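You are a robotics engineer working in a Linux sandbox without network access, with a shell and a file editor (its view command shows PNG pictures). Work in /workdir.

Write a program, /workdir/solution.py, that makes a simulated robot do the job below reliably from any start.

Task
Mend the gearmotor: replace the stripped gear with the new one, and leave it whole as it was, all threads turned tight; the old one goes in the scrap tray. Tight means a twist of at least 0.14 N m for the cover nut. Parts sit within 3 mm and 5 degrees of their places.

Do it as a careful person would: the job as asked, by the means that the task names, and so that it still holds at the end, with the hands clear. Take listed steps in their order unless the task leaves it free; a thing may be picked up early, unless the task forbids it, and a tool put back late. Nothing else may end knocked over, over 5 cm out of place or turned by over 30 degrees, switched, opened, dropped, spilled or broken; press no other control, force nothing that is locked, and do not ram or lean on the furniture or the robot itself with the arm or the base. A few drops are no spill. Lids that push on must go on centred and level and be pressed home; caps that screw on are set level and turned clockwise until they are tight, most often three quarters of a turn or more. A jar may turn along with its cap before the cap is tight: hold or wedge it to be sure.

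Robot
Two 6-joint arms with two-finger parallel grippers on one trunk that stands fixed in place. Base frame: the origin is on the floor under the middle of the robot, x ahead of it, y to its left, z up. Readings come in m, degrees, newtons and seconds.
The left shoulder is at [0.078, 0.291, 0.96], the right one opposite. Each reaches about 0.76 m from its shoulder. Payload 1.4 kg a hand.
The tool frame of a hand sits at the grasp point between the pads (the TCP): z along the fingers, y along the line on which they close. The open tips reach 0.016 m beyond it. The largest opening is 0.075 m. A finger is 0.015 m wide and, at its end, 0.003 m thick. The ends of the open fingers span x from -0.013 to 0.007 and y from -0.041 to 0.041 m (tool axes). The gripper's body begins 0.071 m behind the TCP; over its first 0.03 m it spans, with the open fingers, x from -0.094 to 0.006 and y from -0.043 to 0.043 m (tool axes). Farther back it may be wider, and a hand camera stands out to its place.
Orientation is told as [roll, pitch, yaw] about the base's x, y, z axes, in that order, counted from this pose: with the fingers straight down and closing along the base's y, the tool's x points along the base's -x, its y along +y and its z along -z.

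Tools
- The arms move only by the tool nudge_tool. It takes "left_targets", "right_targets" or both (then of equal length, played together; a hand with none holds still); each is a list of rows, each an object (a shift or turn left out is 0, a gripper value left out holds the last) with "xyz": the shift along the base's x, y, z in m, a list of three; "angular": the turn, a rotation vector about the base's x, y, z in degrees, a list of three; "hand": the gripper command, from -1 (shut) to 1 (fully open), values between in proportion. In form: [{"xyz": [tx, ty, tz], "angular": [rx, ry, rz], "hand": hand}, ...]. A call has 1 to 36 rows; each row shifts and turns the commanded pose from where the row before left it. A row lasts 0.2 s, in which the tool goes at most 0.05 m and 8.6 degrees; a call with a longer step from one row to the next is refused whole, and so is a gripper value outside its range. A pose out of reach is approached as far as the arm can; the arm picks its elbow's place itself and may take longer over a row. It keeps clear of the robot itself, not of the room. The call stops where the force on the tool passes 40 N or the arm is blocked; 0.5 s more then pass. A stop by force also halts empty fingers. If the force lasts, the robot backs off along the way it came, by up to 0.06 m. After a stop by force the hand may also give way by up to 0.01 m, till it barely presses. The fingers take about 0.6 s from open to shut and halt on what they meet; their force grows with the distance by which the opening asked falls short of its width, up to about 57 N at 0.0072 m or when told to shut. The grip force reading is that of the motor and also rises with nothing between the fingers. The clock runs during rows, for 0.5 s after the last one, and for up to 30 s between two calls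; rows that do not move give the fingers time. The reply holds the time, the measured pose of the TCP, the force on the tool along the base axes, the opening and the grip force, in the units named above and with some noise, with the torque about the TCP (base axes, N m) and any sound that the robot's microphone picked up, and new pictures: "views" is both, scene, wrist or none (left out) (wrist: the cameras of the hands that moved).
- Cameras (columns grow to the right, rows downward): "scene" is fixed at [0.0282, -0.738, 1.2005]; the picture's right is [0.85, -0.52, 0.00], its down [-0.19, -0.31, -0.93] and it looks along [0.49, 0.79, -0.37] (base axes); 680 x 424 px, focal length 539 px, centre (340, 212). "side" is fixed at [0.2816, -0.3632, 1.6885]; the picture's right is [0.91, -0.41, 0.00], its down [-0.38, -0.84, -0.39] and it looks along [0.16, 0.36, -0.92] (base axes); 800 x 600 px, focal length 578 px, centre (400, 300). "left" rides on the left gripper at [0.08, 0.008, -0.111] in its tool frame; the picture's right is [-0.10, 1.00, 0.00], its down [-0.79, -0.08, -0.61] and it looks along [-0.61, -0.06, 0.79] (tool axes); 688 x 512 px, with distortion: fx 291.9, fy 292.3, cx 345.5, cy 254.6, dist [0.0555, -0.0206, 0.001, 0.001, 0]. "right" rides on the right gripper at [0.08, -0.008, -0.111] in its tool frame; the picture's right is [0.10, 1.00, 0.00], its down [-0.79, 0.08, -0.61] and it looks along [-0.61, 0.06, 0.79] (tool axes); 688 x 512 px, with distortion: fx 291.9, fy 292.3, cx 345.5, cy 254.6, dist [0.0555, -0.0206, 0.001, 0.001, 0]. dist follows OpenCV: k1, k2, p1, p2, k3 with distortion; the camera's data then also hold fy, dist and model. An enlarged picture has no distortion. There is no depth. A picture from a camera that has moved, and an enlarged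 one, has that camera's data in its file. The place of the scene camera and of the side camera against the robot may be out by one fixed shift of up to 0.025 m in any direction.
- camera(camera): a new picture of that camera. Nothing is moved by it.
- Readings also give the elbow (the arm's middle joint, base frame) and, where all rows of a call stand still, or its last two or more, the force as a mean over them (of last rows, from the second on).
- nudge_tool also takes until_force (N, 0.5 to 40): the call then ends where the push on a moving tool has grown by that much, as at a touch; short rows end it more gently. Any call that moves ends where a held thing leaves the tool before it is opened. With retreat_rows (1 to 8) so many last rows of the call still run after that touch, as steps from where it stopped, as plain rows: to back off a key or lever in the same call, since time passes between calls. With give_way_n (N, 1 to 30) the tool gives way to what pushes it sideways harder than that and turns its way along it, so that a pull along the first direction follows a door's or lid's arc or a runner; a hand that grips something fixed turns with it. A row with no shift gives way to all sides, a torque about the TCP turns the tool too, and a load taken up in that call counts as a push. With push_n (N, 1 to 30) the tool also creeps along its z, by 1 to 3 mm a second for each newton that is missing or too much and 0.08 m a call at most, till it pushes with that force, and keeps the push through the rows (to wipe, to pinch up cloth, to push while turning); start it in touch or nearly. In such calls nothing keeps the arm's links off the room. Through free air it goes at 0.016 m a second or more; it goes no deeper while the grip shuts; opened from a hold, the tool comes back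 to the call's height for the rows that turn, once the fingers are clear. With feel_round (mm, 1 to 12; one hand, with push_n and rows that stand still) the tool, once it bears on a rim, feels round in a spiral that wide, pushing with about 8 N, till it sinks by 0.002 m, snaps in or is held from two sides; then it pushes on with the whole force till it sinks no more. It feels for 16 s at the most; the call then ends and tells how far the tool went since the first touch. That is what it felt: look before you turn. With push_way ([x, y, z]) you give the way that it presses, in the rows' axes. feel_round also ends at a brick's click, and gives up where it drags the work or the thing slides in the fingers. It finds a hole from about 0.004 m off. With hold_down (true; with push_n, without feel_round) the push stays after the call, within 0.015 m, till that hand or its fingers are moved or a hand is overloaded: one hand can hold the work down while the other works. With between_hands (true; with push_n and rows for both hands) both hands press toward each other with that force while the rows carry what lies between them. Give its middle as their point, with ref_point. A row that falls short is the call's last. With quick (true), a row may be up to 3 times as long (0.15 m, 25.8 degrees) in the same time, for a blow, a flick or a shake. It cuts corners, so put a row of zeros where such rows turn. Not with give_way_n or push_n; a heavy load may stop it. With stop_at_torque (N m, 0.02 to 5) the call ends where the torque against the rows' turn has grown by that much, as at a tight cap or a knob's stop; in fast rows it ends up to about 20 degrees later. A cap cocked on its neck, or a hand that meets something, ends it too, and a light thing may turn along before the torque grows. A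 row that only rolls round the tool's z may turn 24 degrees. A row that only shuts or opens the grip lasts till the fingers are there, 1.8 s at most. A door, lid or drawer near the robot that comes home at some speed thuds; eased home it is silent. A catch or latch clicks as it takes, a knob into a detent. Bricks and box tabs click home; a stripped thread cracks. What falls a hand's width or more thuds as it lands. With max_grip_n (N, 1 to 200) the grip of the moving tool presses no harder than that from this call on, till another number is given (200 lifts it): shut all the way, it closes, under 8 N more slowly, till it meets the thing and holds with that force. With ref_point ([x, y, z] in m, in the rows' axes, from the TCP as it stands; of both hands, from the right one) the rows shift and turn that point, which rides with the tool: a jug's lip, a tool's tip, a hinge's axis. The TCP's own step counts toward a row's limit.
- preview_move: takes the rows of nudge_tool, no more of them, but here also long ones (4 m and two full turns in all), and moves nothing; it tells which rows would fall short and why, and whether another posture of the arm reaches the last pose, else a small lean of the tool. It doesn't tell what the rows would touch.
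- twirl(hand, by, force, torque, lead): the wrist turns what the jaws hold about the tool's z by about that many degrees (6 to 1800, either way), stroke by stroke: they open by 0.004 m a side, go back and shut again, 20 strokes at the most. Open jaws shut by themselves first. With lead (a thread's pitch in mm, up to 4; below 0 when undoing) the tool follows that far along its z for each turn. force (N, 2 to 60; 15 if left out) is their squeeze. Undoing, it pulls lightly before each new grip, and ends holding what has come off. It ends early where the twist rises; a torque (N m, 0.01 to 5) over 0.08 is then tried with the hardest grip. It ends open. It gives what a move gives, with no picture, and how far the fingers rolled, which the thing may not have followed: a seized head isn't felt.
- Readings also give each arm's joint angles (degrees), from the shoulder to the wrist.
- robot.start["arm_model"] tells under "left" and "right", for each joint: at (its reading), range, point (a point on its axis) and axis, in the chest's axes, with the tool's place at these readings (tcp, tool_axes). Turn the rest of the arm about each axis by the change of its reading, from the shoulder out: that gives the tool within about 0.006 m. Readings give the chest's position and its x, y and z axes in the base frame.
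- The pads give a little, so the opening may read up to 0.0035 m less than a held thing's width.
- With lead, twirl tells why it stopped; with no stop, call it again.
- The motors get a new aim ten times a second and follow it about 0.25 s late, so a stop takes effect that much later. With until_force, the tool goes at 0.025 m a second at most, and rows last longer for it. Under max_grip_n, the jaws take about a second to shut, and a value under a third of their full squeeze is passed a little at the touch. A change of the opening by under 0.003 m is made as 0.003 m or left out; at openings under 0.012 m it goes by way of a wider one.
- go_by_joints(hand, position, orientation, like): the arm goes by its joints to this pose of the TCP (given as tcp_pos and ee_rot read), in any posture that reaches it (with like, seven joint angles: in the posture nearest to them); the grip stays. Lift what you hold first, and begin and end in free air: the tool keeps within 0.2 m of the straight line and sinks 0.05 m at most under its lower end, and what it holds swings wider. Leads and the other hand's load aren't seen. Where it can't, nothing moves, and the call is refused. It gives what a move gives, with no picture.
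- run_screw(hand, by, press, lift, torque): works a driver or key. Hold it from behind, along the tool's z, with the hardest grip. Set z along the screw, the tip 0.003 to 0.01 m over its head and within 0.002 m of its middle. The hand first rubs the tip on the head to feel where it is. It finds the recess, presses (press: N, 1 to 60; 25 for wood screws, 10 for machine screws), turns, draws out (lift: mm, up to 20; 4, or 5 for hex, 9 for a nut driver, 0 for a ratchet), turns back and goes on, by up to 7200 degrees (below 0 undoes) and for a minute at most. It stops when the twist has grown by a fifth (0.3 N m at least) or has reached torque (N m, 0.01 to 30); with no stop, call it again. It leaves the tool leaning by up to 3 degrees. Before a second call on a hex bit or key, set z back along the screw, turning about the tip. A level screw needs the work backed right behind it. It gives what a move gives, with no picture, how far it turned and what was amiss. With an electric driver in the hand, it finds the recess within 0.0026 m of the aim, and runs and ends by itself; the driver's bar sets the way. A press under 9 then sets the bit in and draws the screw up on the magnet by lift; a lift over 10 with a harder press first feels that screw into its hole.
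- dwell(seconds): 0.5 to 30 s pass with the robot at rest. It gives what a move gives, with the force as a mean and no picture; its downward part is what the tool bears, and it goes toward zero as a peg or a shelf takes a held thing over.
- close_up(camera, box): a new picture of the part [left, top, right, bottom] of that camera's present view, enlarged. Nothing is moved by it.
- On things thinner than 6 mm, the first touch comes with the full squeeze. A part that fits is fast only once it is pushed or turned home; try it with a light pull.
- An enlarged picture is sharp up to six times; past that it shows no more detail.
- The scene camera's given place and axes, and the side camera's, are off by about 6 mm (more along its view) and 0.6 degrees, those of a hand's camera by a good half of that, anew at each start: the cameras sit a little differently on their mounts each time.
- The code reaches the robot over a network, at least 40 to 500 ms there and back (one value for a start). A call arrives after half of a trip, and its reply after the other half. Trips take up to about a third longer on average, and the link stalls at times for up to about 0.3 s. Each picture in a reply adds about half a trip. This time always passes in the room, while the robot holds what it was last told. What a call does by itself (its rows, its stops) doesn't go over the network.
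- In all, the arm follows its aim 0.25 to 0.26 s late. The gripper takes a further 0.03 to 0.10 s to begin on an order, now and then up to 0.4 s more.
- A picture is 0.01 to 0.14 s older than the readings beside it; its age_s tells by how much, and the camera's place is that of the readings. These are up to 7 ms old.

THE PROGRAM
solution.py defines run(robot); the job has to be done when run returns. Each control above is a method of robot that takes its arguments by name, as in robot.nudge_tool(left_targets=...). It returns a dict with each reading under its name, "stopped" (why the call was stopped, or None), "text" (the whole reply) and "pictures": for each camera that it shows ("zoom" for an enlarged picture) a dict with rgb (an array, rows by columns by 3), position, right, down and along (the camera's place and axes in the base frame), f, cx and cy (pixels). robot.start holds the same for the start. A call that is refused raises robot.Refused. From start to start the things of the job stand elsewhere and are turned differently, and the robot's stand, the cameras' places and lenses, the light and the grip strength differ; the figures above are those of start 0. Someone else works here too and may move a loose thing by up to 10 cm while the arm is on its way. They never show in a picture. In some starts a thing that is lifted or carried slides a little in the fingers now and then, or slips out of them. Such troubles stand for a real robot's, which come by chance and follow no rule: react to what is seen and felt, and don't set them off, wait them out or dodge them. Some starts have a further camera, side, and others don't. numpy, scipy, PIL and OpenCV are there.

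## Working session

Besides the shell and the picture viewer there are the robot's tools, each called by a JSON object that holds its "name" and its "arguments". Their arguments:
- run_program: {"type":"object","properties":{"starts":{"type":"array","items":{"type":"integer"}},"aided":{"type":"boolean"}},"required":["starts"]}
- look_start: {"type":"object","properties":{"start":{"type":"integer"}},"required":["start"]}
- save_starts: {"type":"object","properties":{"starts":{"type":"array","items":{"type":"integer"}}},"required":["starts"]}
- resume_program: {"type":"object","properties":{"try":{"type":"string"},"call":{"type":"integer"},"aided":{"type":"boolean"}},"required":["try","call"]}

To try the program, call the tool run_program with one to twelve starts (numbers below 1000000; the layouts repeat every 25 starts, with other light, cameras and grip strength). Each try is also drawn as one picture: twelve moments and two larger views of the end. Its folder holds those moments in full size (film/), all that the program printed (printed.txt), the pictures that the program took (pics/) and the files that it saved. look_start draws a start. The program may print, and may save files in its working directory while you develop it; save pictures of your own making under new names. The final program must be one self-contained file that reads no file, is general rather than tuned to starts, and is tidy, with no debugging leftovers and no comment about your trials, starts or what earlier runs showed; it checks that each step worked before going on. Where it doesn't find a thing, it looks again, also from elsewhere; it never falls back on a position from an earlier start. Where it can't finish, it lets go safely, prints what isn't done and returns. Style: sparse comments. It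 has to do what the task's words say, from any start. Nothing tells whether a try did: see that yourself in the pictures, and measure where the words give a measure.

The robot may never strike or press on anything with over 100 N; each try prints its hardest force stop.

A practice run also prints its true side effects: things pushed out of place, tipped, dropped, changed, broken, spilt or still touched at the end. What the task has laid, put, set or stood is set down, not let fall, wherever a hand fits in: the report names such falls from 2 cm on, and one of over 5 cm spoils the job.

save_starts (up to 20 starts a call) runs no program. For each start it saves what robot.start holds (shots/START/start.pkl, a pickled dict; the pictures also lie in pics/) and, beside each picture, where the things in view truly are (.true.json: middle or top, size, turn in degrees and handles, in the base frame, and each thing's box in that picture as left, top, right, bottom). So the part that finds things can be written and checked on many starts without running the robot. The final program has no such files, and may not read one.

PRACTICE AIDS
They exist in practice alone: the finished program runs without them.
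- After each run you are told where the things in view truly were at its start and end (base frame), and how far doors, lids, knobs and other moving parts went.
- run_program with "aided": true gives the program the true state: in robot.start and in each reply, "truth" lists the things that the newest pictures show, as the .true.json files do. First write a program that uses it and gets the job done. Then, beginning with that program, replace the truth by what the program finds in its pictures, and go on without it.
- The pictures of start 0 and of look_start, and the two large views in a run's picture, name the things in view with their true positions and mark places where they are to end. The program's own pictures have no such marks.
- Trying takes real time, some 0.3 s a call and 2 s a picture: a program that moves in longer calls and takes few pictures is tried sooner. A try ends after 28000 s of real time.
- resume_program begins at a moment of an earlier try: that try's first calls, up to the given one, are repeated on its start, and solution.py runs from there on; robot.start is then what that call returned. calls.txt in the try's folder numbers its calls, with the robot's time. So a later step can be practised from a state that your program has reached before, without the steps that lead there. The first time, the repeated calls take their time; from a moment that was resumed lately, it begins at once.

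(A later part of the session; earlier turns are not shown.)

```bash
cd /workdir; cat dev/kin.py dev/parts.py dev/arm.py
```

```text
from geo import *
# ---------------------------------------------------------------- kinematics


class Chain:
    """One arm's links. Angles: azimuth, shoulder, elbow, wrist pitch, wrist tilt, roll."""

    def __init__(self, start, side):
        model = start['arm_model'][side]
        point = 1000 * (np.array(model['point']) + start['chest position'])
        tcp = 1000 * (np.array(model['tcp']) + start['chest position'])
        tool = np.array(model['tool_axes'])
        self.base = np.r_[point[0, :2], point[1, 2]]
        self.shoulder = norm(point[1] - self.base)
        self.upper, self.fore = norm(point[3] - point[1]), norm(point[4] - point[3])
        self.drop = norm(np.cross(point[4] - point[5], model['axis'][5]))
        self.wrist = np.array([tool[0] @ (point[6] - tcp), 0, tool[2] @ (point[5] - tcp)])
        self.bend = model['at'][3] - angle_between(point[3] - point[1], point[4] - point[3])
        self.limits = np.array(model['range'], float)[[0, 1, 3, 4, 5, 6]]
        if model['axis'][0][2] < 0:
            self.limits[0] = -self.limits[0, ::-1]

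    def joints(self, T):
        """Joint angles for a tool pose, and by how much the pose is within the straight arm's reach."""
        wrist = apply(T, self.wrist) - self.base
        azimuth = np.arctan2(wrist[1], wrist[0])
        out = np.array([np.cos(azimuth), np.sin(azimuth), 0])
        across, z = np.array([-out[1], out[0], 0]), T[:3, 2]
        pitch = np.arctan2(z @ out, z[2]) % (2 * np.pi)
        r = wrist @ out - self.shoulder - self.drop * np.sin(pitch)
        h = wrist[2] - self.drop * np.cos(pitch)
        span = np.hypot(r, h)
        bend = np.arccos(np.clip((span ** 2 - self.upper ** 2 - self.fore ** 2) / (2 * self.upper * self.fore), -1, 1))
        lean = np.arctan2(r, h) - np.arctan2(self.fore * np.sin(bend), self.upper + self.fore * np.cos(bend))
        hinge = np.cos(pitch) * out - np.sin(pitch) * Z
        roll = np.arctan2(-T[:3, 1] @ hinge, T[:3, 0] @ hinge)
        q = np.degrees([azimuth, lean, bend, pitch - lean - bend, np.arcsin(np.clip(z @ across, -1, 1)), roll])
        return q + [0, 0, self.bend, -self.bend, 90, 0], self.upper + self.fore - span

    def frames(self, q):
        """The tool pose for joint angles, with a point and the direction of each joint's axis."""
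        links = [(self.base, Z, q[0]), (self.shoulder * X, Y, q[1]), (self.upper * Z, Y, q[2] - self.bend),
                 (self.fore * Z, Y, q[3] + self.bend), (self.drop * Z, -X, q[4] - 90), (0 * Z, Z, q[5])]
        T, points, axes = np.eye(4), [], []
        for offset, axis, angle in links:
            T = T @ pose(offset, rot(axis * angle))
            points.append(T[:3, 3])
            axes.append(T[:3, :3] @ axis)
        return T @ pose(-self.wrist), np.array(points), np.array(axes)

    def slack(self, T):
        """Roughly how many degrees or mm the pose is clear of the arm's limits."""
        q, spare = self.joints(T)
        return min((q - self.limits[:, 0]).min(), (self.limits[:, 1] - q).min(), spare / 2)
from kin import *
# ---------------------------------------------------------------- the things
# The motor's frame lies on the bench under its middle: u toward the output gear, v across, z up.

BENCH = 740.0
POST, POST_TOP, STUD_TOP, COVER_TOP, SHAFT_TOP = 98.0, 93.0, 106.7, 99.0, 117.0
PINS = [(-57.3, 53.0, 68.0), (-31.4, 60.0, 75.0), (-4.9, 67.0, 82.0), (22.5, 74.0, 89.0), (51.3, 81.0, 90.0)]
SHAFT = PINS[4][0]


def frame_solids():
    solids = [block((-130, 130), (-45, 45), (0, 8), STEEL, 1), block((-108, 108), (-26, 26), (46, 51), STEEL, 1),
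              Round(-80.4, 0, 5, 51, 58.5, HIDDEN, False)]
    for s in (-1, 1):
        solids += [block((100 * s, 120 * s), (-30, 30), (6, 46), BLUE, 2),
                   block((108 * s, 120 * s), (-30, 30), (46, 51), BLUE, 1.2),
                   Round(POST * s, 0, 5, 51, POST_TOP, STEEL), Round(POST * s, 0, 2.5, POST_TOP, STUD_TOP - 1.5, STEEL)]
        for t in (-1, 1):
            solids += [block((103 * s, 120 * s), (15 * t, 25 * t), (51, 55), BLACK, 1),
                       Round(114 * s, 20 * t, 2.9, 55.9, 56, STEEL), Round(123 * s, 38 * t, 3.4, 8.8, 9, STEEL)]
    for u, seat, top in PINS:
        solids += [Round(u, 0, 4.1, 51, seat, STEEL), Round(u, 0, 2, seat, top - 0.7, STEEL)]
    return solids


class Part:
    """A loose part. The fingertips hold it at a height above its foot, where it is so wide.
    Its entry is the height above its seat at which it meets its pin."""

    def __init__(self, name, stuff, solids, home, height, width, radius, entry=0.0):
        self.name, self.stuff, self.solids, self.home = name, stuff, solids, home
        self.height, self.width, self.radius, self.entry = height, width, radius, entry
        self.points = np.vstack([solid.rim() for solid in solids])
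        self.bore = SHAFT * X if name == 'cover' else np.zeros(3)
        self.middle = min(solids[0].centre[2] + 2, 17.0)
        self.T, self.seated = None, home is not None


def gear(name, stuff, pin, radius, pinion=12.0):
    u, seat, top = PINS[pin]
    solids = [Round(0, 0, radius, 0, 5, stuff)]
    if stuff in (STEEL, BRASS):  # the flanks of metal wheels mirror the mat
        solids = [Round(0, 0, radius, 4.9, 5, stuff, False), Round(0, 0, radius, 0, 4.9, SHADE)]
    if u == SHAFT:
        solids += [Round(0, 0, 7.1, 5, 11, stuff), Round(0, 0, 3, 11, 35.3, stuff), Round(0, 0, 2.2, 35.9, 36, stuff)]
        return Part(name, stuff, solids, pose([u, 0, seat]), 20, 6, radius, top - seat)
    solids += [Round(0, 0, pinion / 2 + 1, 5, 14.9, stuff, False), Round(0, 0, 2.2, 14.9, 15, SHADE, samples=24)]
    return Part(name, stuff, solids, pose([u, 0, seat]), 6, pinion, radius, top - seat)


def cover():
    rib = block((-60, 30.1), (-4.1, 4.1), (4, 16), STEEL, 1.2)
    rib.sharp = True
    solids = [block((-108, 108), (-14, 14), (0, 6), STEEL), rib, Round(SHAFT, 0, 8, 6, 11, BRASS),
              Round(SHAFT, 0, 3.5, 10.95, 11.05, SHADE), *(Round(u, 0, 3, 5.95, 6.05, MAT) for u in (-POST, POST))]
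    return Part('cover', STEEL, solids, pose([0, 0, POST_TOP]), 7.5, 8, 109, SHAFT_TOP - POST_TOP)


def nut(name, u):
    solids = [Round(0, 0, 10, 4.4, 12.8, BRASS), Round(0, 0, 6, 0, 4.4, BRASS), Round(0, 0, 2.5, 12.9, 13, SHADE)]
    return Part(name, BRASS, solids, pose([u, 0, COVER_TOP]), 4.5, 20, 10, STUD_TOP - COVER_TOP)


def tray():
    walls = [block((-65, 65), (44 * s, 50 * s), (0, 35), RED) for s in (-1, 1)]
    walls += [block((59 * s, 65 * s), (-50, 50), (0, 35), RED) for s in (-1, 1)]
    return Part('scrap tray', RED, walls + [block((-65, 65), (-50, 50), (0, 4), RED, tracked=False)], None, 0, 0, 82)


def finger_solids(width, calibrating=False):
    """The gripper in the tool frame, as the hand camera sees it."""
    tip = [(4.5, 0.1, 16), (-5.8, 0.1, 16), (4.5, 1.9, 16), (-5.8, 1.9, 16), (6, 0.1, 14.5), (6, 2.4, 14.5),
           (6, -0.2, -8), (6, 6.4, -8), (-22.1, -0.2, -8), (-22.1, 4, -8)]
    root = [(7, -0.7, -3), (7, 7, -3), (-20, -0.7, -3), (-20, 7, -3), (7, 0, -55), (7, 38, -48), (-92, 0, -55), (-92, 38, -48)]
    solids = [block((-96, 10), (-48, 48), (-150, -53), HIDDEN, tracked=False)]
    for s in (-1, 1):
        solids += [Hull((np.array(tip) + Y * width / 2) * [1, s, 1], BLACK if calibrating else HIDDEN, tracked=calibrating),
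                   Hull((np.array(root) + Y * width / 2) * [1, s, 1], HIDDEN, tracked=False)]
    return solids


def hand_clearance(T, opening, points):
    """The least distance of points from the hand at a pose."""
    p = apply(inv(T), points)
    p = p[(norm(p - [-10, 0, -60], axis=1) < 190)]
    if not len(p):
        return 60.0
    beside = np.c_[p[:, 0], np.abs(p[:, 1]) - opening / 2, p[:, 2]]
    return min(60.0, *(s.distance(beside).min() for s in FINGER), *(s.distance(p).min() for s in HAND))


FINGER = finger_solids(0.0)[-2:]
HAND = [block((-96, 10), (-48, 48), (-240, -53), HIDDEN), block((55, 110), (-30, 30), (-150, -95), HIDDEN)]
from parts import *
# ---------------------------------------------------------------- the arms

TIP = np.array([-1.0, 0.0, 16.0])
FRICTION = np.array([0.145, 0.33, 0.28, 0.28, 0.27, 0.145])  # how far each joint trails its command


class Trouble(Exception):
    """A step could not be done."""


def hand_turn(heading, pitch):
    """The hand with its camera looking along the heading, and its fingers leaning that way by the pitch."""
    return rot(Z * heading) @ rot(-Y * pitch) @ DOWN


def hand_at(tips, heading, pitch):
    R = hand_turn(heading, pitch)
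    return pose(tips - R @ TIP, R)


class Arm:
    """An arm with its camera. It learns, from views of the motor, how far its readings are from the truth."""

    # Joint offsets, base shift, turn of the camera on the hand, and the play in the joints.
    DOUBT = np.r_[4.0, [2.5] * 5, 30.0, 30.0, 6.0, [0.5] * 3, 0.15, 0.25, 0.25, 0.4, 0.3, 0.3]

    def __init__(self, robot, side):
        self.robot, self.side, self.chain = robot, side, Chain(robot.start, side)
        self.note(robot.start)
        self.command = self.reading.copy()
        self.whole = View(robot.start['pictures'][side])
        self.whole.balance()
        self.camera = inv(self.reading) @ self.whole.T
        self.error, self.doubt, self.fixed_at = np.zeros(18), np.diag(self.DOUBT ** 2), self.q
        self.lead = np.zeros(6)
        self.anchored, self.held, self.hold = False, None, None

    def note(self, reply):
        R = Rotation.from_euler('xyz', reply[self.side + '_ee_rot'], degrees=True).as_matrix()
        self.reading = pose(1000 * np.array(reply[self.side + '_tcp_pos']), R @ DOWN)
        self.q = self.chain.joints(self.reading)[0]
        self.width = 1000 * reply[self.side + '_width']
        self.force = np.array(reply[self.side + '_contact_force'])
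        self.torque = np.array(reply[self.side + '_torque'])
        self.reply = reply

    def truth(self, q, error=None):
        e = self.error if error is None else error
        return shifted(self.chain.frames(q + e[:6] + e[12:])[0], e[6:9]) @ pose(R=rot(e[9:12]))

    def joints_for(self, T):
        e = self.error
        q, spare = self.chain.joints(shifted(T @ pose(R=rot(-e[9:12])), -e[6:9]))
        return q - e[:6] - e[12:]

    def slack(self, T):
        """Roughly how many degrees the pose is clear of the arm's limits."""
        e, limits = self.error, self.chain.limits
        q, spare = self.chain.joints(shifted(T @ pose(R=rot(-e[9:12])), -e[6:9]))
        q = q - e[:6] - e[12:]
        return min((q - limits[:, 0]).min(), (limits[:, 1] - q).min(), spare)

    @property
    def tool(self):
        return self.truth(self.q)

    @property
    def tips(self):
        return apply(self.tool, TIP)

    @property
    def load(self):
        return self.tool @ self.hold

    def eye(self, view=None):
        return self.truth(self.q if view is None else view.q) @ self.camera

    def rates(self, q, frame):
        """How a twist of a seen thing, in its own frame, follows from the arm's errors."""
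        def seen(e):
            return inv(self.truth(q, e)) @ frame
        back = inv(seen(self.error))
        return np.array([untwist(back @ seen(self.error + 0.01 * e)) for e in np.eye(18)]).T / 0.01

    def spread(self, view, frame):
        """The covariance of a known frame's pose in the view. The play changes as the joints travel."""
        keep = np.r_[np.ones(12), np.full(6, 0.9 * np.exp(-norm(view.q - self.fixed_at) / 60))]
        self.doubt = self.doubt * np.outer(keep, keep) + np.diag((1 - keep ** 2) * self.DOUBT ** 2)
        self.fixed_at = view.q
        rates = self.rates(view.q, frame)
        return rates @ self.doubt @ rates.T + np.diag([0.3] * 3 + [0.1] * 3) ** 2

    def learn(self, view, frame, seen, info):
        """Correct the arm's errors, given the pose in the camera of a thing whose frame is known."""
        noise = np.linalg.inv(info) + np.diag([0.03] * 3 + [0.02] * 3) ** 2
        before = self.error.copy()
        for _ in range(3):
            rates = self.rates(view.q, frame)
            gain = self.doubt @ rates.T @ np.linalg.inv(rates @ self.doubt @ rates.T + noise)
            miss = untwist(inv(inv(self.eye(view)) @ frame) @ seen)
            self.error = before + gain @ (miss + rates @ (self.error - before))
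        self.doubt, self.anchored = self.doubt - gain @ rates @ self.doubt, True

    # Moving

    def follow(self, steps, rest=1, **options):
        """One row for each step: a true pose, an opening, or both. The commands lead the joints by their friction."""
        rows, q, longest = [], self.q, 3 if options.get('quick') else 1
        for step in steps:
            T, opening = step if isinstance(step, tuple) else (step, None) if np.ndim(step) else (None, step)
            row = {} if opening is None else {'hand': float(np.clip(opening / 37.5 - 1, -1, 1))}
            if T is None:
                rows.append(row)
                continue
            goal = np.clip(self.joints_for(T), self.chain.limits[:, 0] + 0.7, self.chain.limits[:, 1] - 0.7)
            moves = np.abs(goal - q) > 0.06
            self.lead, q = moves * np.sign(goal - q) * FRICTION, np.where(moves, goal, q)
            T = self.chain.frames(q + self.lead)[0]
            shift, turn = (T[:3, 3] - self.command[:3, 3]) / 1000, turn_of(T[:3, :3] @ self.command[:3, :3].T)
            parts = int(max(norm(shift) / 0.049, norm(turn) / 8.55) / longest) + 1
            rows += [dict(row, xyz=(shift / parts).tolist(), angular=(turn / parts).tolist()) for _ in range(parts)]
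            self.command = T
        rows += [{} for _ in range(rest)]
        for first in range(0, len(rows), 36):
            self.note(self.robot.nudge_tool(**{self.side + '_targets': rows[first:first + 36]}, **options))
            short = 'as far as the arm can' in self.reply['text'] or norm((self.command - self.reading)[:3, 3]) > 25 and first + 36 >= len(rows)
            if self.reply['stopped'] or short:
                print('   follow:', [l for l in self.reply['text'].split('\n') if not l.startswith(('left_', 'right_', 'chest'))])  # dev
                self.command = self.reading.copy()
                raise Trouble(self.reply['stopped'] or f'the {self.side} arm fell short')

    def trim(self, gain=0.3):
        """After a move through free air, take up what the joints lag beyond their friction."""
        command = self.chain.joints(self.command)[0]
        excess = command - self.q - self.lead
        if norm(self.force) < 6:
            self.command = self.chain.frames(command - gain * excess)[0]

    def line(self, start, goal, speed):
        shift, turn = goal[:3, 3] - start[:3, 3], turn_of(goal[:3, :3] @ start[:3, :3].T)
        count = int(max(norm(shift) / (0.2 * speed), norm(turn) / 6)) + 1
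        return [pose(start[:3, 3] + shift * s, rot(turn * s) @ start[:3, :3]) for s in np.arange(1, count + 1) / count]

    def sweep(self, start, goal, speed):
        """A path by the joints that keeps the height between that of both ends."""
        q0, q1 = self.joints_for(start), self.joints_for(goal)
        count = int(max(norm(goal[:3, 3] - start[:3, 3]) / (0.2 * speed), np.abs(q1 - q0).max() / 7)) + 1
        steps = []
        for s in np.arange(1, count + 1) / count:
            s = 0.7 * s + 0.15 * (1 - np.cos(np.pi * s))
            steps.append(self.truth(q0 + s * (q1 - q0)))
            steps[-1][2, 3] = start[2, 3] + s * (goal[2, 3] - start[2, 3])
        return steps

    def go(self, T, speed=60.0, **options):
        self.follow(self.line(self.tool, T, speed), **options)

    def glide(self, T, height=4.0):
        """Steps onto a pose from a little over it. The hand turns about its load or its fingertips meanwhile,
        so that no joint sticks and each takes up its play on the same side every time."""
        goal, at = self.joints_for(T), apply(T, TIP if self.held is None else apply(self.hold, self.held.bore))

        def off(turn, share):
            return pose(at + share * height * Z, rot(share * rot(Z * goal[0]) @ turn)) @ shifted(T, -at)

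        def ease(turn):
            return np.abs(self.joints_for(off(turn, 1)) - goal).min() - 9 * (self.slack(off(turn, 1)) < 1)

        turn = max(np.array(list(itertools.product([1.5], (-1.6, -0.8, 0.8, 1.6), (-1.5, 1.5)))), key=ease)
        return [off(turn, share) for share in (1, 1, 0.6, 0.25, 0)]

    def miss(self, T):
        return apply(T, TIP) - self.tips

    def place(self, T, within=1.2, speed=50.0, tries=3):
        """Move through free air until the fingertips are at the pose."""
        for _ in range(tries):
            steps = self.glide(T)
            self.follow(self.line(self.tool, steps[0], speed) + steps[1:], rest=0)
            self.trim()
            if norm(self.miss(T) * [1, 1, 0.7]) < within:
                break

    # Seeing

    def look(self, centre=None, zoom=1.0):
        """A view from the hand, enlarged round a point of the room if one is given."""
        if centre is None:
            view = self.whole = View(self.robot.camera(camera=self.side)['pictures'][self.side], self.whole.gain)
            view.balance()
        else:
            half = self.whole.size / zoom / 2
            middle = np.clip(self.whole.project(apply(inv(self.eye()), centre)), half, self.whole.size - half)
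            box = [int(round(x)) for x in np.r_[middle - half, middle + half]]
            view = View(self.robot.close_up(camera=self.side, box=box)['pictures']['zoom'], self.whole.gain)
        view.q, view.width = self.q, self.width
        return view

    def in_view(self, view, but=None):
        """The hand and its load as bodies in the camera's frame."""
        bodies = [(finger_solids(view.width), inv(self.camera))]
        return bodies + ([(self.held.solids, inv(self.camera) @ self.hold)] if self.held not in (None, but) else [])

    def calibrate(self, views):
        """Find the open fingertips in enlarged views, and with them the camera's true place on the hand."""
        solids, prior, spread = finger_solids(views[0].width, True), inv(self.camera), np.diag([4.0] * 3 + [0.01] * 3) ** 2
        fits = [track([view], solids, prior, spread) for view in views]
        T, _, best = max(fits, key=lambda fit: fit[2])
        clear = [view for view, fit in zip(views, fits) if fit[2] > best - 0.08]
        self.camera = inv(track(clear, solids, T, spread, rough=False)[0])
        return best > 0.7
```

```bash
cd /workdir; cat dev/scene.py dev/hands.py
```

```text
from arm import *
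# ---------------------------------------------------------------- the scene


def blobs(mask, least):
    _, _, stats, centres = cv2.connectedComponentsWithStats(mask.astype(np.uint8))
    return centres[1:][stats[1:, cv2.CC_STAT_AREA] >= least]


def motor_guesses(view, eye):
    """Poses of the closed motor in the camera, from its two nuts and the bush between them."""
    tint = looks(cv2.blur(view.image, (3, 3)))
    spots = blobs((tint[..., 1] < -0.17) & (np.abs(tint[..., 0] - 0.07) < 0.16), 25)
    spots = on_level(eye, view.rays(spots), BENCH + 108)
    for a, b, c in itertools.permutations(spots[:24], 3):
        scale = 2 * POST / norm(c - a)
        if 0.75 < scale < 1.3 and norm(a + (c - a) * (POST + SHAFT) / (2 * POST) - b) < 12:
            top = eye[:3, 3] + scale * ((a + c) / 2 - eye[:3, 3])
            yield inv(eye) @ pose(top - 109 * Z, rot(Z * yaw_of(c - a)))


class Scene:
    """The motor, the parts and a map of the bench."""

    CELL = 4.0

    def __init__(self):
        self.motor, self.frame = None, frame_solids()
        self.frame_points = np.vstack([solid.rim() for solid in self.frame])
        self.nuts, self.cover, self.tray = [nut('first nut', -POST), nut('second nut', POST)], cover(), tray()
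        self.old, self.new = gear('stripped gear', BROWN, 0, 18.3), gear('new gear', WHITE, 0, 18.3)
        self.gears = [gear('black gear', BLACK, 1, 19.9), gear('blue gear', BLUE, 2, 20.7),
                      gear('gold gear', BRASS, 3, 21.5, 14.0), gear('output gear', STEEL, 4, 22.3)]
        self.new.seated = False
        self.parts = [*self.nuts, self.cover, self.old, self.new, *self.gears, self.tray]
        x, y = np.meshgrid(np.arange(40, 900, self.CELL), np.arange(-800, 800, self.CELL), indexing='ij')
        self.cells = np.dstack([x, y, np.full(x.shape, BENCH)])
        self.mat, self.low = np.zeros(x.shape, bool), np.zeros(x.shape, bool)
        self.terrain = np.zeros((0, 3))

    @property
    def back(self):
        return self.motor[:3, 1] * np.sign(self.motor[:3, 1] @ self.motor[:3, 3])

    def where(self, part):
        return self.motor @ part.home if part.seated else part.T

    def bodies(self, motor, eye, but=None):
        """The parts in a camera's frame, given the motor's pose in it."""
        seated = [(p.solids, motor @ p.home) for p in self.parts if p.seated and p is not but]
        return seated + [(p.solids, inv(eye) @ p.T) for p in self.parts if not p.seated and p.T is not None and p is not but]

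    def fit_motor(self, arm, views, prior, spread):
        hand, eye = arm.in_view(views[0]), arm.eye(views[0])
        return track(views, self.frame, prior, spread, lambda T: hand + self.bodies(T, eye))

    def anchor(self, arm, views):
        """Find the motor in an arm's views without knowing where it is."""
        spread = np.diag([5.0] * 3 + [4.0, 3.0, 2.0]) ** 2
        spread = pose_spread(spread, 100 * Z)
        fits = [(*self.fit_motor(arm, [view], guess, spread), view) for view in views for guess in motor_guesses(view, arm.eye(view))]
        fits = [fit for fit in fits if fit[2] > 0.6]
        if not fits:
            return False
        T, info, met, view = max(fits, key=lambda fit: fit[2])
        if self.motor is None:
            eye = arm.eye(view)
            seen = eye @ T
            level = swing(seen[:3, 2], Z)
            centre = eye[:3, 3] + level @ (seen[:3, 3] - eye[:3, 3])
            self.motor = pose([*centre[:2], BENCH], level @ seen[:3, :3])
        arm.spread(view, self.motor)
        arm.learn(view, self.motor, T, info)
        return True

    def fix(self, arm, views):
        """Correct the arm's errors by the motor, where enough of it shows."""
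        view = views[0]
        prior, spread = inv(arm.eye(view)) @ self.motor, arm.spread(view, self.motor)
        if view.inside(view.project(apply(prior, self.frame_points))).mean() < 0.2:
            return False
        T, info, met = self.fit_motor(arm, views, prior, spread)
        jump = untwist(inv(prior) @ T)
        before = arm.truth(view.q)  # dev
        good = met > 0.6 and jump @ np.linalg.solve(spread, jump) < 100
        if good:
            arm.learn(view, self.motor, T, info - np.linalg.inv(spread) + 1e-4 * np.eye(6))
        print('   fix', arm.side, good, round(met, 2), 'maha', round(jump @ np.linalg.solve(spread, jump), 1), 'dtool', arm.truth(view.q)[:3, 3] - before[:3, 3], turn_of(arm.truth(view.q)[:3, :3] @ before[:3, :3].T))  # dev
        LOG.append(dict(side=arm.side, q=view.q, T=T, info=info - np.linalg.inv(spread), met=met, camera=arm.camera, motor=self.motor, held=arm.held and arm.held.name, force=arm.force))  # dev
        return good

    # The loose parts

    def around(self, arm, view, part=None):
        """All known bodies but one in a view's frame."""
        eye = arm.eye(view)
        motor = inv(eye) @ self.motor
        return arm.in_view(view, part) + [(self.frame, motor)] + self.bodies(motor, eye, part)

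    def sight(self, arm, views, part, guess, spread, rough=True):
        """Fit a part to views near a guess. Returns its pose, or None if the edges or the colour don't bear it out."""
        view, eye, others = views[0], arm.eye(views[0]), self.around(arm, views[0], part)
        spread = np.diag(np.array(spread, float) * [1, 1, 1, 1, 1, 1 if part is self.cover else 0.001]) ** 2
        T, _, met = track(views, part.solids, inv(eye) @ guess, spread, lambda T: others, rough)
        outline = view.project(apply(T, part.points))
        pixels = np.linspace(np.maximum(outline.min(0), 0), np.minimum(outline.max(0), view.size - 1), 40).T
        pixels = np.dstack(np.meshgrid(*pixels)).reshape(-1, 2)
        depth, stuff = cast([(part.solids, T)], np.zeros(3), view.rays(pixels))
        shows = (stuff == part.stuff) & (depth < cast(others, np.zeros(3), view.rays(pixels))[0])
        colour = view.sample(pixels[None], view.likeness(part.stuff))[0, shows].sum() / max(shows.sum(), 30)
        print('   sight', part.name, 'met', round(met, 2), 'colour', round(colour, 2), 'd', untwist(inv(guess) @ eye @ T))  # dev
        self.last = met, colour, eye @ T  # dev
        return eye @ T if met > 0.42 and colour > 0.45 else None

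    def patches(self, arm, view, part, level=0.0):
        """Poses on a level where a view shows a patch of the part's colour and size, each with a mark up to 1."""
        pixels = np.dstack(np.meshgrid(np.arange(1.5, view.size[0], 4), np.arange(1.5, view.size[1], 4)))
        depth, stuff = (a.reshape(pixels.shape[:2]) for a in cast(self.around(arm, view, part), np.zeros(3), view.rays(pixels.reshape(-1, 2))))
        akin = [STEEL, WHITE] if part.stuff in (STEEL, WHITE) else [BRASS, BROWN] if part.stuff in (BRASS, BROWN) else [part.stuff]
        depth = np.where(np.isin(stuff, akin), 1.0, np.minimum(depth, 5000)).astype(np.float32)
        seen = apply(inv(arm.eye(view)), self.cells + Z * (level + part.middle))
        pixel = view.project(seen)
        shows = view.inside(pixel) & (view.sample(pixel / 4 - 0.4, cv2.erode(depth, np.ones((2, 2)))) > norm(seen, axis=-1) - 15)
        shows &= seen[..., 2] > 0.5 * norm(seen, axis=-1)
        like = view.sample(pixel, view.likeness(part.stuff)) * shows
        local, behind = np.abs(apply(inv(self.motor), self.cells)), (self.cells - self.motor[:3, 3]) @ self.back
        allowed = (local[..., 0] < 135) & (local[..., 1] < (35 if level else 60))
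        allowed |= (level == 0) & (self.gaps(self.mat) < min(part.radius, 50) + 16) & (norm(local, axis=-1) < 560) & (behind < 200)
        found, size = [], int(part.radius / self.CELL) + 5
        for turn in range(0, 360 if part is self.cover else 180, 10) if part.radius > 50 else (0,):
            corners = (rot(Z * turn) @ part.points.T).T[:, 1::-1] / self.CELL + size
            foot = cv2.fillConvexPoly(np.zeros((2 * size + 1,) * 2, np.float32), cv2.convexHull(np.rint(corners).astype(np.int32)), 1)
            ring = cv2.dilate(foot, np.ones((9, 9))) - cv2.dilate(foot, np.ones((3, 3)))
            inner, outer = ([cv2.filter2D(a.astype(np.float32), -1, k / k.sum()) for a in (like, shows)] for k in (foot, ring))
            mark = allowed * (inner[0] / (0.75 * inner[1] + 0.25) - outer[0] / (outer[1] + 0.1))
            peaks = np.argwhere((mark > 0.25) & (mark == cv2.dilate(mark, np.ones((size, size)))))
            found += [(mark[i, j], pose(self.cells[i, j] + Z * level, rot(Z * turn))) for i, j in peaks]
        return sorted(found, key=lambda patch: -patch[0])

    # The bench

    def chart(self, view, eye):
        """Mark the cells of the bench that show bare in a view."""
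        seen = apply(inv(eye), self.cells)
        pixel = view.project(seen)
        bare = cv2.erode(cv2.morphologyEx(view.mat().astype(np.uint8), cv2.MORPH_CLOSE, np.ones((3, 3))), np.ones((3, 3)))
        self.mat |= (view.sample(pixel, bare.astype(np.float32)) > 0.5) & view.inside(pixel) & (seen[..., 2] > 0.5 * norm(seen, axis=-1))

    def footprint(self, part, T):
        cells = np.rint((apply(T, part.points)[:, 1::-1] - self.cells[0, 0, 1::-1]) / self.CELL).astype(np.int32)
        return cv2.fillConvexPoly(np.zeros(self.mat.shape, np.uint8), cv2.convexHull(cells), 1) > 0

    def gaps(self, free):
        return self.CELL * cv2.distanceTransform((~free).astype(np.uint8), cv2.DIST_L2, 5)

    def raise_terrain(self):
        """What isn't bare bench or a known thing counts as a heap that gets higher toward its middle."""
        local = apply(inv(self.motor), self.cells)
        behind = (self.cells - self.motor[:3, 3]) @ self.back
        known = (np.abs(local[..., 0]) < 136) & (np.abs(behind) < 50) | self.low
        hull = cv2.fillConvexPoly(np.zeros(self.mat.shape, np.uint8), cv2.convexHull(cv2.findNonZero(self.mat.astype(np.uint8))), 1)
        free = self.mat | known | (cv2.erode(hull, np.ones((5, 5))) == 0) & (behind < 0)
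        gap = self.gaps(free)
        count, label = cv2.connectedComponents((~free).astype(np.uint8))
        deep = np.array([gap[label == k].max(initial=0) for k in range(count)])[label] > 45
        height = np.where(deep, np.minimum(1.5 * gap + 5, 280), np.minimum(gap + 2, 22))
        keep = ~free & (gap < 200) & ((gap < 40) | (np.indices(gap.shape) % 2 == 0).all(0))
        stand = [[x, y, BENCH + 95] for x in (130, 165) for y in range(-450, 451, 10)]
        self.terrain = np.vstack([(self.cells + height[..., None] * Z)[keep], stand])

    def obstacles(self, near, but=()):
        things = [apply(self.where(p), p.points) for p in self.parts if p not in but and self.where(p) is not None]
        points = np.vstack([self.terrain, apply(self.motor, self.frame_points), *things])
        return points[norm(points[:, :2] - near[:2], axis=1) < 200]


LOG = []  # dev
from scene import *
# ---------------------------------------------------------------- handling

CRUISE = BENCH + 128
PITCHES = (0, 10, 20, 30, 40)


def turned(T, heading):
    """The pose of a round part, spun about its own axis to a heading."""
    return pose(T[:3, 3], swing(Z, T[:3, 2]) @ rot(Z * heading))


class Hands:
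    """Moving the arms about, and taking and setting down parts. A hold is a part's pose in the hand."""

    def __init__(self, robot):
        self.robot, self.scene = robot, Scene()
        self.arms, self.busy = [Arm(robot, 'left'), Arm(robot, 'right')], None

    def st(self, arm, tag):  # dev
        P = apply(inv(self.scene.motor), arm.tips if arm.held is None else arm.load[:3, 3]) if self.scene.motor is not None else ''  # dev
        print(f'{arm.reply["time"]:7.1f}', arm.side[0], tag, P, 'w', round(arm.width, 1), 'F', arm.force, 'T', arm.torque, arm.reply.get('sound') or '')  # dev

    def lookout(self, arm, azimuth, reach=290.0, height=245.0, pitch=8.0):
        azimuth *= np.sign(arm.chain.base[1])
        return hand_at(arm.chain.base * [1, 1, 0] + rot(Z * azimuth) @ [reach, 0, BENCH + height], azimuth, pitch)

    def aloft(self, arm, T):
        """The pose, raised till the fingers and their load pass over the motor."""
        lowest = apply(T, TIP)[2] if arm.held is None else (T @ arm.hold)[2, 3]
        return shifted(T, Z * max(0.0, CRUISE - lowest))

    def use(self, arm):
        if self.busy not in (None, arm):
            self.travel(self.busy, self.lookout(self.busy, 25, 250), 200)
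        self.busy = arm

    def travel(self, arm, T, speed=150.0, opening=None):
        """Go up, over and down to a pose."""
        start, (T, *last) = arm.tool, arm.glide(T)
        if norm((T - start)[:2, 3]) < 8 and norm(turn_of(T[:3, :3] @ start[:3, :3].T)) < 8:
            steps = arm.line(start, T, speed / 2)
        else:
            up, over = self.aloft(arm, start), self.aloft(arm, T)
            steps = arm.line(start, up, speed / 2) + [up] * int(up[2, 3] > start[2, 3] + 5) + arm.sweep(up, over, speed)
            if over[2, 3] > T[2, 3] + 1:
                steps += [over] + arm.line(over, T, speed / 2)
        if opening is not None:
            steps[len(steps) // 2] = (steps[len(steps) // 2], opening)
        arm.follow(steps + last, rest=0)
        arm.trim()

    # Choosing how to hold

    def holds(self, part, pitches=PITCHES):
        return [inv(hand_at(Z * (part.height + 5 * np.sin(np.radians(pitch))), heading, pitch))
                for pitch in pitches for heading in ((0, 180) if part is self.scene.cover else (0,))]

    def way(self, arm, part, T, hold):
        """The best turn for a part at T in this hold, with a mark that is negative if it won't do."""
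        scene, facing = self.scene, yaw_of(self.scene.back)
        points, best = None, (-9.0, T)
        for G in [T] if part is scene.cover else [turned(T, facing + turn) for turn in range(-165, 181, 15)]:
            H = G @ inv(hold)
            high = shifted(H, Z * max(0.0, CRUISE - T[2, 3]))
            slack = min(arm.slack(H), arm.slack(high))
            if slack < 1:
                continue
            points = scene.obstacles(T[:3, 3], [part]) if points is None else points
            clear = min(hand_clearance(H, part.width + 11, points), hand_clearance(high, part.width + 11, points) - 5)
            eye = (shifted(H, 15 * Z) @ arm.camera)[:3, 3]
            sights = apply(T, part.points[::4]) - eye
            hidden = np.mean(cast([(scene.frame, scene.motor)], eye, unit(sights))[0] < norm(sights, axis=1) - 3)
            askance = abs(wrap(yaw_of(-H[:3, 0]) - facing)) / 300 + angle_between(H[:3, 2], -Z) / 200
            mark = min(slack / 16, 1) + min(clear / 8, 1) - askance - hidden / 2
            best = max(best, (mark if clear > 1 else min(mark, 0) + clear - 1.5, G), key=lambda way: way[0])
        return best

    def choose(self, part, places, arms=None):
        """The mark, arm and hold that serve best at all the places."""
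        options = [(min(self.way(arm, part, T, hold)[0] for T in places), arm, hold)
                   for arm in arms or self.arms if arm.anchored for hold in self.holds(part)]
        print('   choose', part.name, ' '.join(f'{a.side[0]}{angle_between(h[2, :3], -Z):.0f}:{m:.2f}' for m, a, h in options if m > -9))  # dev
        return max(options, key=lambda option: option[0] + 0.15 * (option[1] is self.busy and option[0] > 0))

    def spot(self, part, holds, near):
        """A free place on the bench that each (arm, hold) can serve."""
        scene = self.scene
        taken = ~scene.mat
        for other in scene.parts:
            if other is not part and not other.seated and other.T is not None:
                taken = taken | scene.footprint(other, other.T)
        room = scene.gaps(taken)
        long = part is scene.cover
        cells = scene.cells[::3, ::3][room[::3, ::3] > (14 if long else part.radius) + 20]
        cost = norm(cells[:, :2] - near[:2], axis=1) + 2 * np.maximum(0, (cells - scene.motor[:3, 3]) @ scene.back)
        best = (np.inf, None)
        for k in np.argsort(cost)[:1500]:
            for turn in (0, -30, 30, -60, 60, 90) if long else (0,):
                T = pose(cells[k], rot(Z * turn) @ scene.motor[:3, :3])
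                price = cost[k] + abs(turn)
                if price > best[0]:
                    continue
                under = np.rint((apply(T, part.points)[:, :2] - scene.cells[0, 0, :2]) / scene.CELL).astype(int)
                if room[tuple(np.clip(under, 0, np.array(room.shape) - 1).T)].min() > 16:
                    mark = min(self.way(arm, part, T, hold)[0] for arm, hold in holds)
                    if mark > 0:
                        best = min(best, (price + 250 * (2 - mark), T), key=lambda spot: spot[0])
            if cost[k] + 40 > best[0]:
                break
        if best[1] is None:
            raise Trouble(f'there is no free place for the {part.name}')
        return best[1]

    # Looking

    def look(self, arm, part, T, tag=''):
        """A close and a whole view of a part's place. They also correct the arm by the motor."""
        whole, middle = arm.look(), apply(T, Z * part.middle)
        zoom = norm(middle - arm.eye()[:3, 3]) / np.clip(6 * part.radius - 15, 55, 115)
        views = [arm.look(middle, np.clip(zoom, 1.3, 4)), whole]
        self.scene.fix(arm, views[::-1])
        SHOTS.append(dict(tag=tag + ' ' + part.name, views=views[::-1], eye=arm.eye(), camera=arm.camera, motor=self.scene.motor, held=arm.held and arm.held.name, hold=arm.hold, tool=arm.tool,  # dev
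                          parts={p.name: (p.seated, self.scene.where(p)) for p in self.scene.parts}))  # dev
        return views[::-1] if part.radius > 50 else views

    def check_place(self, arm, part, spread):
        """See that a part is where it is thought to be, and correct that."""
        scene = self.scene
        T = scene.sight(arm, self.look(arm, part, scene.where(part), 'over'), part, scene.where(part), spread)
        if T is None:
            raise Trouble(f'the {part.name} is not where it was')
        part.T = T

    def check_hold(self, arm, spread=(2, 2, 1, 1, 1, 2)):
        """See how the part lies in the fingers."""
        part = arm.held
        T = self.scene.sight(arm, self.look(arm, part, arm.load, 'held'), part, arm.load, spread)
        if T is not None:
            arm.hold = inv(arm.tool) @ T
        return T is not None

    # Taking and setting down

    def take(self, arm, part, hold):
        scene = self.scene
        G = self.way(arm, part, scene.where(part), hold)[1]
        self.use(arm)
        self.travel(arm, self.aloft(arm, shifted(G @ inv(hold), 25 * Z)), opening=part.width + 11)

        def grasp(height):
            T = scene.where(part)
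            return shifted(T if part is scene.cover else turned(T, yaw_of(G[:3, 0])), Z * height) @ inv(hold)

        if part.seated:
            scene.fix(arm, [arm.look()])
        else:
            self.check_place(arm, part, (5, 5, 2, 1, 1, 4))
        arm.place(grasp(20), 9, 80)
        self.check_place(arm, part, (1, 1, 0.5, 0.5, 0.5, 0.5) if part.seated else (3, 3, 1.5, 1, 1, 2))
        arm.place(grasp(0))
        self.st(arm, 'at ' + part.name)  # dev
        arm.follow([0.0])
        self.st(arm, 'gripped')  # dev
        self.lift(arm, part, grasp(0) @ hold)

    def lift(self, arm, part, T):
        """Raise the gripped part from its pose, straight up while it is on a pin."""
        if not part.width - 3.5 < arm.width < part.width + 2.5:
            raise Trouble(f'the fingers missed the {part.name}')
        arm.held, arm.hold = part, inv(arm.tool) @ T
        guided, part.seated, part.T = part.seated, False, None
        start = arm.tool
        if guided:
            arm.go(shifted(start, Z * (part.entry + 5)), 25)
            self.st(arm, 'drawn')  # dev
        arm.go(self.aloft(arm, shifted(start, 30 * Z)), 60)

    def release(self, arm, rise=30.0):
        part, start = arm.held, arm.tool
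        arm.follow([shifted(start, 0.3 * Z), (shifted(start, 0.4 * Z), part.width + 11)], rest=2)
        arm.held = None
        arm.go(shifted(start, rise * Z))

    def set_down(self, arm, T):
        part = arm.held
        G = self.way(arm, part, T, arm.hold)[1]
        self.travel(arm, shifted(G, 8 * Z) @ inv(arm.hold))
        for depth in (5, 9, 13):
            arm.go(shifted(G, -depth * Z) @ inv(arm.hold), 20)
            self.st(arm, f'down {depth}')  # dev
            if arm.load[2, 3] > G[2, 3] - depth + 2:
                break
        part.T = pose([*arm.load[:2, 3], G[2, 3]], G[:3, :3])
        self.release(arm)


SHOTS = []  # dev
```

```bash
cd /workdir; cat dev/job.py dev/exp7.py dev/exp10.py dev/dbg.py dev/use.sh
```

```text
from hands import *
# ---------------------------------------------------------------- the job

THREAD, THREAD_START = 0.8, 4.8


def spiral(radius, pitch=1.0, step=0.9):
    points, angle = [], 4.0
    while pitch * angle < 2 * np.pi * radius:
        r = pitch * angle / (2 * np.pi)
        points.append(rot(Z * np.degrees(angle)) @ X * r)
        angle += min(step / r, 1.0)
    return points


class Job(Hands):
    """Fitting parts, turning nuts, and the order of it all."""

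    def mount(self, arm):
        """Thread the held gear or cover onto its pin and lower it onto its seat."""
        part, scene = arm.held, self.scene
        G, entry = self.way(arm, part, scene.motor @ part.home, arm.hold)[1], part.entry

        def at(height, aside=0.0, turn=0.0):
            return shifted(G, Z * height + aside) @ pose(part.bore, rot(Z * turn)) @ pose(-part.bore) @ inv(arm.hold)

        def height():
            return (apply(arm.load, part.bore) - G[:3, 3])[2]

        self.travel(arm, at(entry + 11))
        for radius in (0, 3, 4, 4, 5):
            if radius != 3:
                arm.place(at(entry + 9), 9) if radius else None
                self.check_hold(arm)
            steps = arm.glide(at(entry - 0.5), 4.5)
            arm.follow(arm.line(arm.tool, steps[0], 50) + steps[1:] + [at(entry - 3), at(entry - 5), at(entry - 7)])
            self.st(arm, f'pushed {height() - entry:.1f}')  # dev
            if radius and height() > entry - 3.5:
                arm.follow([at(entry - 4.5, aside) for aside in spiral(radius)] + [at(entry - 4.5), at(entry - 7)])
                self.st(arm, f'spiral {height() - entry:.1f}')  # dev
            if height() < entry - 3.5:
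                break
            if not radius:  # the touch tells the part's true height, and so its distance from the camera
                sight = arm.hold[:3, 3] - arm.camera[:3, 3]
                arm.hold = shifted(arm.hold, sight * 0.7 * np.clip(entry - height(), -3, 3) / (arm.tool[2, :3] @ sight))
        else:
            raise Trouble(f'the {part.name} would not go onto its pin')
        if part is scene.cover:
            studs = STUD_TOP - POST_TOP
            for swing_by in (0, 1, 2, 3):
                turns = swing_by * np.sin(np.linspace(0, 2 * np.pi, 12 * swing_by))
                arm.follow(arm.line(arm.tool, at(studs - 4), 20) + [at(studs - 4, 0, turn) for turn in turns] + [at(studs - 7)])
                self.st(arm, f'studs {height() - studs:.1f}')  # dev
                if height() < studs - 3.5:
                    break
        arm.go(at(-4), 20)
        self.st(arm, f'home {height():.1f}')  # dev
        self.release(arm, 22)
        part.seated = True

    # Nuts

    def stroke_plan(self, nut):
        """The arm, hold and range of headings for the longest stroke at a nut's place."""
        T = self.scene.motor @ nut.home
        points, options = self.scene.obstacles(T[:3, 3], self.scene.nuts + [self.scene.cover]), []
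        for arm, (pitch, hold) in itertools.product([arm for arm in self.arms if arm.anchored], zip(PITCHES[:4], self.holds(nut))):
            headings = arm.joints_for(turned(T, 0) @ inv(hold))[0] + np.arange(-140, 141, 5)
            poses = [turned(T, heading) @ inv(hold) for heading in headings]
            good = [arm.slack(H) > 5 and arm.slack(shifted(H, 25 * Z)) > 2 and hand_clearance(H, 30, points) > 5 for H in poses]
            for fine, run in itertools.groupby(zip(good, headings), key=lambda pair: pair[0]):
                run = [heading for _, heading in run]
                if fine:
                    options.append((run[-1] - run[0] - 2 * pitch + 20 * (arm is self.busy), arm, hold, run[0], run[-1]))
        if not options:
            raise Trouble(f'the {nut.name} is out of reach')
        return max(options, key=lambda option: option[0])[1:]

    def at_nut(self, nut, hold, heading, rise):
        return shifted(turned(self.scene.motor @ nut.home, heading), Z * rise) @ inv(hold)

    def arc(self, nut, hold, start, end, rise, lead=0.0, step=20.0):
        share = np.linspace(0, 1, int(abs(end - start) / step) + 2)[1:]
        share = 0.75 * share + 0.125 * (1 - np.cos(np.pi * share))
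        return [self.at_nut(nut, hold, start + s * (end - start), rise + lead * s * (end - start) / 360) for s in share]
from job import *
import time,pickle,traceback,glob
np.set_printoptions(suppress=True,linewidth=200,precision=2)
class Old:
    pass
class U(pickle.Unpickler):
    def find_class(s,m,n): return Old if m in('job','arm','scene','parts','hands') else super().find_class(m,n)
def restore(robot,run,cls=Hands):
    o=U(open(f'/workdir/runs/{run}','rb')).load()
    h=cls.__new__(cls); h.robot=robot; sc=h.scene=Scene(); h.arms=[]
    for k in('motor','mat','low','terrain'): setattr(sc,k,getattr(o.scene,k))
    P={p.name:p for p in sc.parts}
    for p in o.scene.parts: P[p.name].seated,P[p.name].T=p.seated,p.T
    for b in o.arms:
        a=Arm.__new__(Arm); a.__dict__.update(b.__dict__); a.robot=robot; a.lead=np.zeros(6); a.note(robot.start); a.held=b.held and P[b.held.name]; h.arms.append(a)
        if b is o.busy: h.busy=a
    return h
def dump(h,name='state.pkl'):
    keep=[(a.robot,a.reply) for a in h.arms]; r=h.robot; h.robot=None
    for a in h.arms: a.robot=a.reply=None
    pickle.dump(h,open(name,'wb'))
    for a,(x,y) in zip(h.arms,keep): a.robot,a.reply=x,y
    h.robot=r
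def dump_shots():
    for s in SHOTS:
        for v in s['views']: v.image=None
    pickle.dump(dict(log=LOG,shots=SHOTS),open('log.pkl','wb'))
def text(arm): print('      text:',[l for l in arm.reply['text'].split('\n') if not l.startswith(('left_', 'right_', 'chest','time','left joints','right joints'))])
def spiral(radius,pitch=0.9,step=0.8):
    out=[];a=2.0
    while pitch*a/(2*np.pi)<radius:
        r=pitch*a/(2*np.pi); out.append(np.array([r*np.cos(a),r*np.sin(a),0])); a+=min(step/r,1.0)
    return out
def fetch(h,part,home):
    m,arm,hold=h.choose(part,[part.T,home]); h.take(arm,part,hold)
    G=h.way(arm,part,home,arm.hold)[1]
    h.travel(arm,shifted(G,Z*(part.entry+12))@inv(arm.hold)); h.check_hold(arm)
    G=h.way(arm,part,home,arm.hold)[1]
    at=lambda z,d=(0,0,0): shifted(G,Z*z+np.array(d,float))@inv(arm.hold)
    arm.place(at(part.entry+3),0.6,point=arm.hold[:3,3]); h.check_hold(arm,(1,1,.5,.5,.5,1)); h.st(arm,'hover')
    return arm,G,at
def probe(h,arm,G,at,d,search=None):
    e=arm.held.entry
    arm.place(at(e+3,d),0.5,point=arm.hold[:3,3]); h.st(arm,f'ready {d}')
    arm.go(at(e-5,d),15); h.st(arm,'   pushed')
    ok=lambda: arm.load[2,3]<G[2,3]+e-2.6
    if not ok() and search=='spiral':
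        arm.follow([at(e-5,np.add(d,s)) for s in spiral(3.0)]); h.st(arm,'   spiral')
    if not ok() and search=='feel':
        try: arm.follow([],rest=3,push_n=5,feel_round=4)
        except Trouble as t: print(t)
        text(arm); h.st(arm,'   felt'); arm.command=arm.reading.copy(); arm.go(at(e+4),30); arm.trim()
    return ok()
def run(robot):
    h=restore(robot,'010_start6/state.pkl'); sc=h.scene; arm=h.arms[0]
    try:
        arm.go(shifted(arm.tool,3*Z)); arm.trim()
        for part in [sc.old]+sc.gears+[sc.cover]:
            home=sc.motor@part.home
            arm,G,at=fetch(h,part,home); e=part.entry
            trials={sc.old:[((1,0,0),None),((-1,0,0),None),((0,1,0),None),((0,-1,0),None),((2,0,0),'spiral'),((0,-2,0),'spiral'),((-2,1,0),'feel'),((0,2.5,0),'feel')],
                    sc.gears[3]:[((1.5,0,0),'spiral'),((0,1.5,0),'spiral')],sc.cover:[((1.5,0,0),'spiral')]}.get(part,[])
            for d,search in trials:
                probe(h,arm,G,at,d,search); arm.go(at(e+3),30)
            if not probe(h,arm,G,at,(0,0,0),'spiral'): print('NOT IN')
            for z in ((12,8,-3) if part is sc.cover else (-3,)):
                arm.go(at(z),20); h.st(arm,f'   home {z}')
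            h.release(arm,22); part.seated=True
            try: h.check_place(arm,part,(1.5,1.5,1.5,1,1,1))
            except Trouble as t: print(t)
        dump(h)
        print('CALLS TO HERE',arm.reply['time'])
    except Exception: traceback.print_exc()
    dump_shots()
from exp7 import *
def start_nut(h,nut):
    sc=h.scene; arm,hold,low,high=h.stroke_plan(nut); print('plan',arm.side,angle_between(hold[2,:3],-Z),low,high)
    h.take(arm,nut,hold); e=nut.entry
    at=lambda hd,z: h.at_nut(nut,arm.hold,hd,z)
    h.travel(arm,at(high,e+11)); h.check_hold(arm)
    steps=arm.glide(at(high,e-.5),4.5)
    arm.follow(arm.line(arm.tool,steps[0],50)+steps[1:]+[at(high,e-3),at(high,e-5),at(high,e-7)]); h.st(arm,'pushed')
    for d in (4*X,-4*X,4*Y,-4*Y,0*X): arm.go(shifted(at(high,e-6),d),20); h.st(arm,f'  wiggle {d}')
    hs=np.linspace(high,low,4)
    for a,b in zip(hs,hs[1:]):
        arm.follow(h.arc(nut,arm.hold,a,b,e-6.5),quick=True); h.st(arm,'turned')
    arm.go(at(low,e+4),30); h.st(arm,'pulled')
    arm.go(at(low,4.3),30); h.st(arm,'back')
    arm.follow([29.],rest=2); arm.held=None; nut.seated=True
    return arm,hold,low,high
def run(robot):
    h=restore(robot,'010_start6/state.pkl',Job); sc=h.scene; arm=h.arms[0]
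    try:
        for part in [sc.gears[3],sc.cover]:
          for k in range(2):
            try:
                m,arm,hold=h.choose(part,[part.T,sc.motor@part.home]); h.take(arm,part,hold); h.mount(arm); break
            except Trouble as t:
                print(t); v=arm.look(); P=sc.patches(arm,v,part); print([(round(m,2),T[:2,3]) for m,T in P[:5]])
                for m,T in P[:6]:
                    T=sc.sight(arm,[v],part,T,(4,4,2,1,1,5))
                    if T is not None: part.T=T; break
                else: break
          try: h.check_place(arm,part,(1.5,1.5,1.5,1,1,1))
          except Trouble as t: print(t)
        nut=sc.nuts[0]; arm,hold,low,high=start_nut(h,nut); rise=THREAD_START-THREAD*(high-low)/360; tight=False
        for k in range(14):
            arm.follow(h.arc(nut,hold,low,high,rise),quick=True,rest=0); arm.follow([0.],max_grip_n=8); h.st(arm,f'grip {arm.reply["left_grasp_force"]}')
            hs=np.linspace(high,low,2 if rise>1.4 else 7)
            for a,b in zip(hs,hs[1:]):
                arm.follow(h.arc(nut,hold,a,b,rise,THREAD),quick=True,rest=0); rise-=THREAD*(a-b)/360; h.st(arm,f'   stroke {k} rise {rise:.2f}')
            if abs(arm.torque[2])>.1 or rise<-.9: break
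            arm.follow([29.],rest=2)
        arm.follow([29.],rest=2); arm.follow(h.arc(nut,hold,low,high,0),quick=True,rest=0); hd=high
        for grip in (5,8,12,16,24,40,200):
            arm.follow([29.],rest=2); arm.follow([0.],max_grip_n=grip); h.st(arm,f'grip {grip} {arm.reply["left_grasp_force"]}')
            for d in (1,2,4,8,10):
                hd-=d; arm.follow([h.at_nut(nut,hold,hd+d/2,0),h.at_nut(nut,hold,hd,0)],rest=2); print('     ',d,'lag',round(wrap(yaw_of(-arm.tool[:3,0])-hd),2),'Tz',arm.torque[2],arm.reply.get('sound') or '',[l for l in arm.reply['text'].split('\n') if 'sound' in l or 'crack' in l])
        arm.follow([29.],rest=2); arm.go(shifted(arm.tool,25*Z))
        nut=sc.nuts[1]; arm,hold,low,high=start_nut(h,nut)
        arm.place(h.at_nut(nut,h.holds(nut)[0],(low+high)/2,4.3))
        for k in range(3):
            arm.note(robot.twirl(hand='left',by=1500,force=12,torque=0.2,lead=0.8)); text(arm); h.st(arm,'twirl')
            if 'tight' in arm.reply['text'] or 'twist' in arm.reply['text']: break
        arm.command=arm.reading.copy(); arm.go(shifted(arm.tool,25*Z)); h.check_place(arm,nut,(1,1,2,1,1,1))
    except Exception: traceback.print_exc()
    dump_shots()
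import json,cv2,pickle,sys,numpy as np
from job import *
from mont import mont
np.set_printoptions(suppress=True,linewidth=200,precision=2)
def load(path):
    path=path[:-4] if path.endswith('.png') else path
    p=json.load(open(path+'.json')); p['rgb']=cv2.imread(path+'.png')[:,:,::-1]; return View(p)
def shots(run):
    D=pickle.load(open(f'/workdir/runs/{run}/log.pkl','rb'))
    for s in D['shots']:
        for v in s['views']: v.image=(v.rgb*v.gain).astype(np.float32)
    return D['shots']
def overlay(view,items,k=2,gamma=0.8):
    im=cv2.resize(np.clip(view.image,0,255).astype(np.uint8)[:,:,::-1],None,fx=k,fy=k,interpolation=cv2.INTER_CUBIC)
    if gamma!=1: im=(255*(im/255.)**gamma).astype(np.uint8)
    for solids,T,others in items:
        e=Edges(view,solids,T,others if callable(others) else (lambda T:others),4,4)
        if not len(e.points): continue
        settle([e],T,T,np.eye(6)*1e-8,[1])
        for p,w in zip(e.pixel,e.weight):
            cv2.circle(im,tuple(np.round(((p+0.5)*k-0.5)*16).astype(int)),14,(255,0,255) if w>0.45 else (0,0,255),-1,cv2.LINE_AA,4)
    return im
def crop(im,view,p,k,half):
    c=((view.project(p)+0.5)*k).astype(int)
    return cv2.getRectSubPix(im,(2*half[0],2*half[1]),(float(c[0]),float(c[1])))
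#!/bin/bash
cat > /workdir/solution.py <<EOT
import sys
sys.path.insert(0,'/workdir/dev')
from $1 import run
EOT
```

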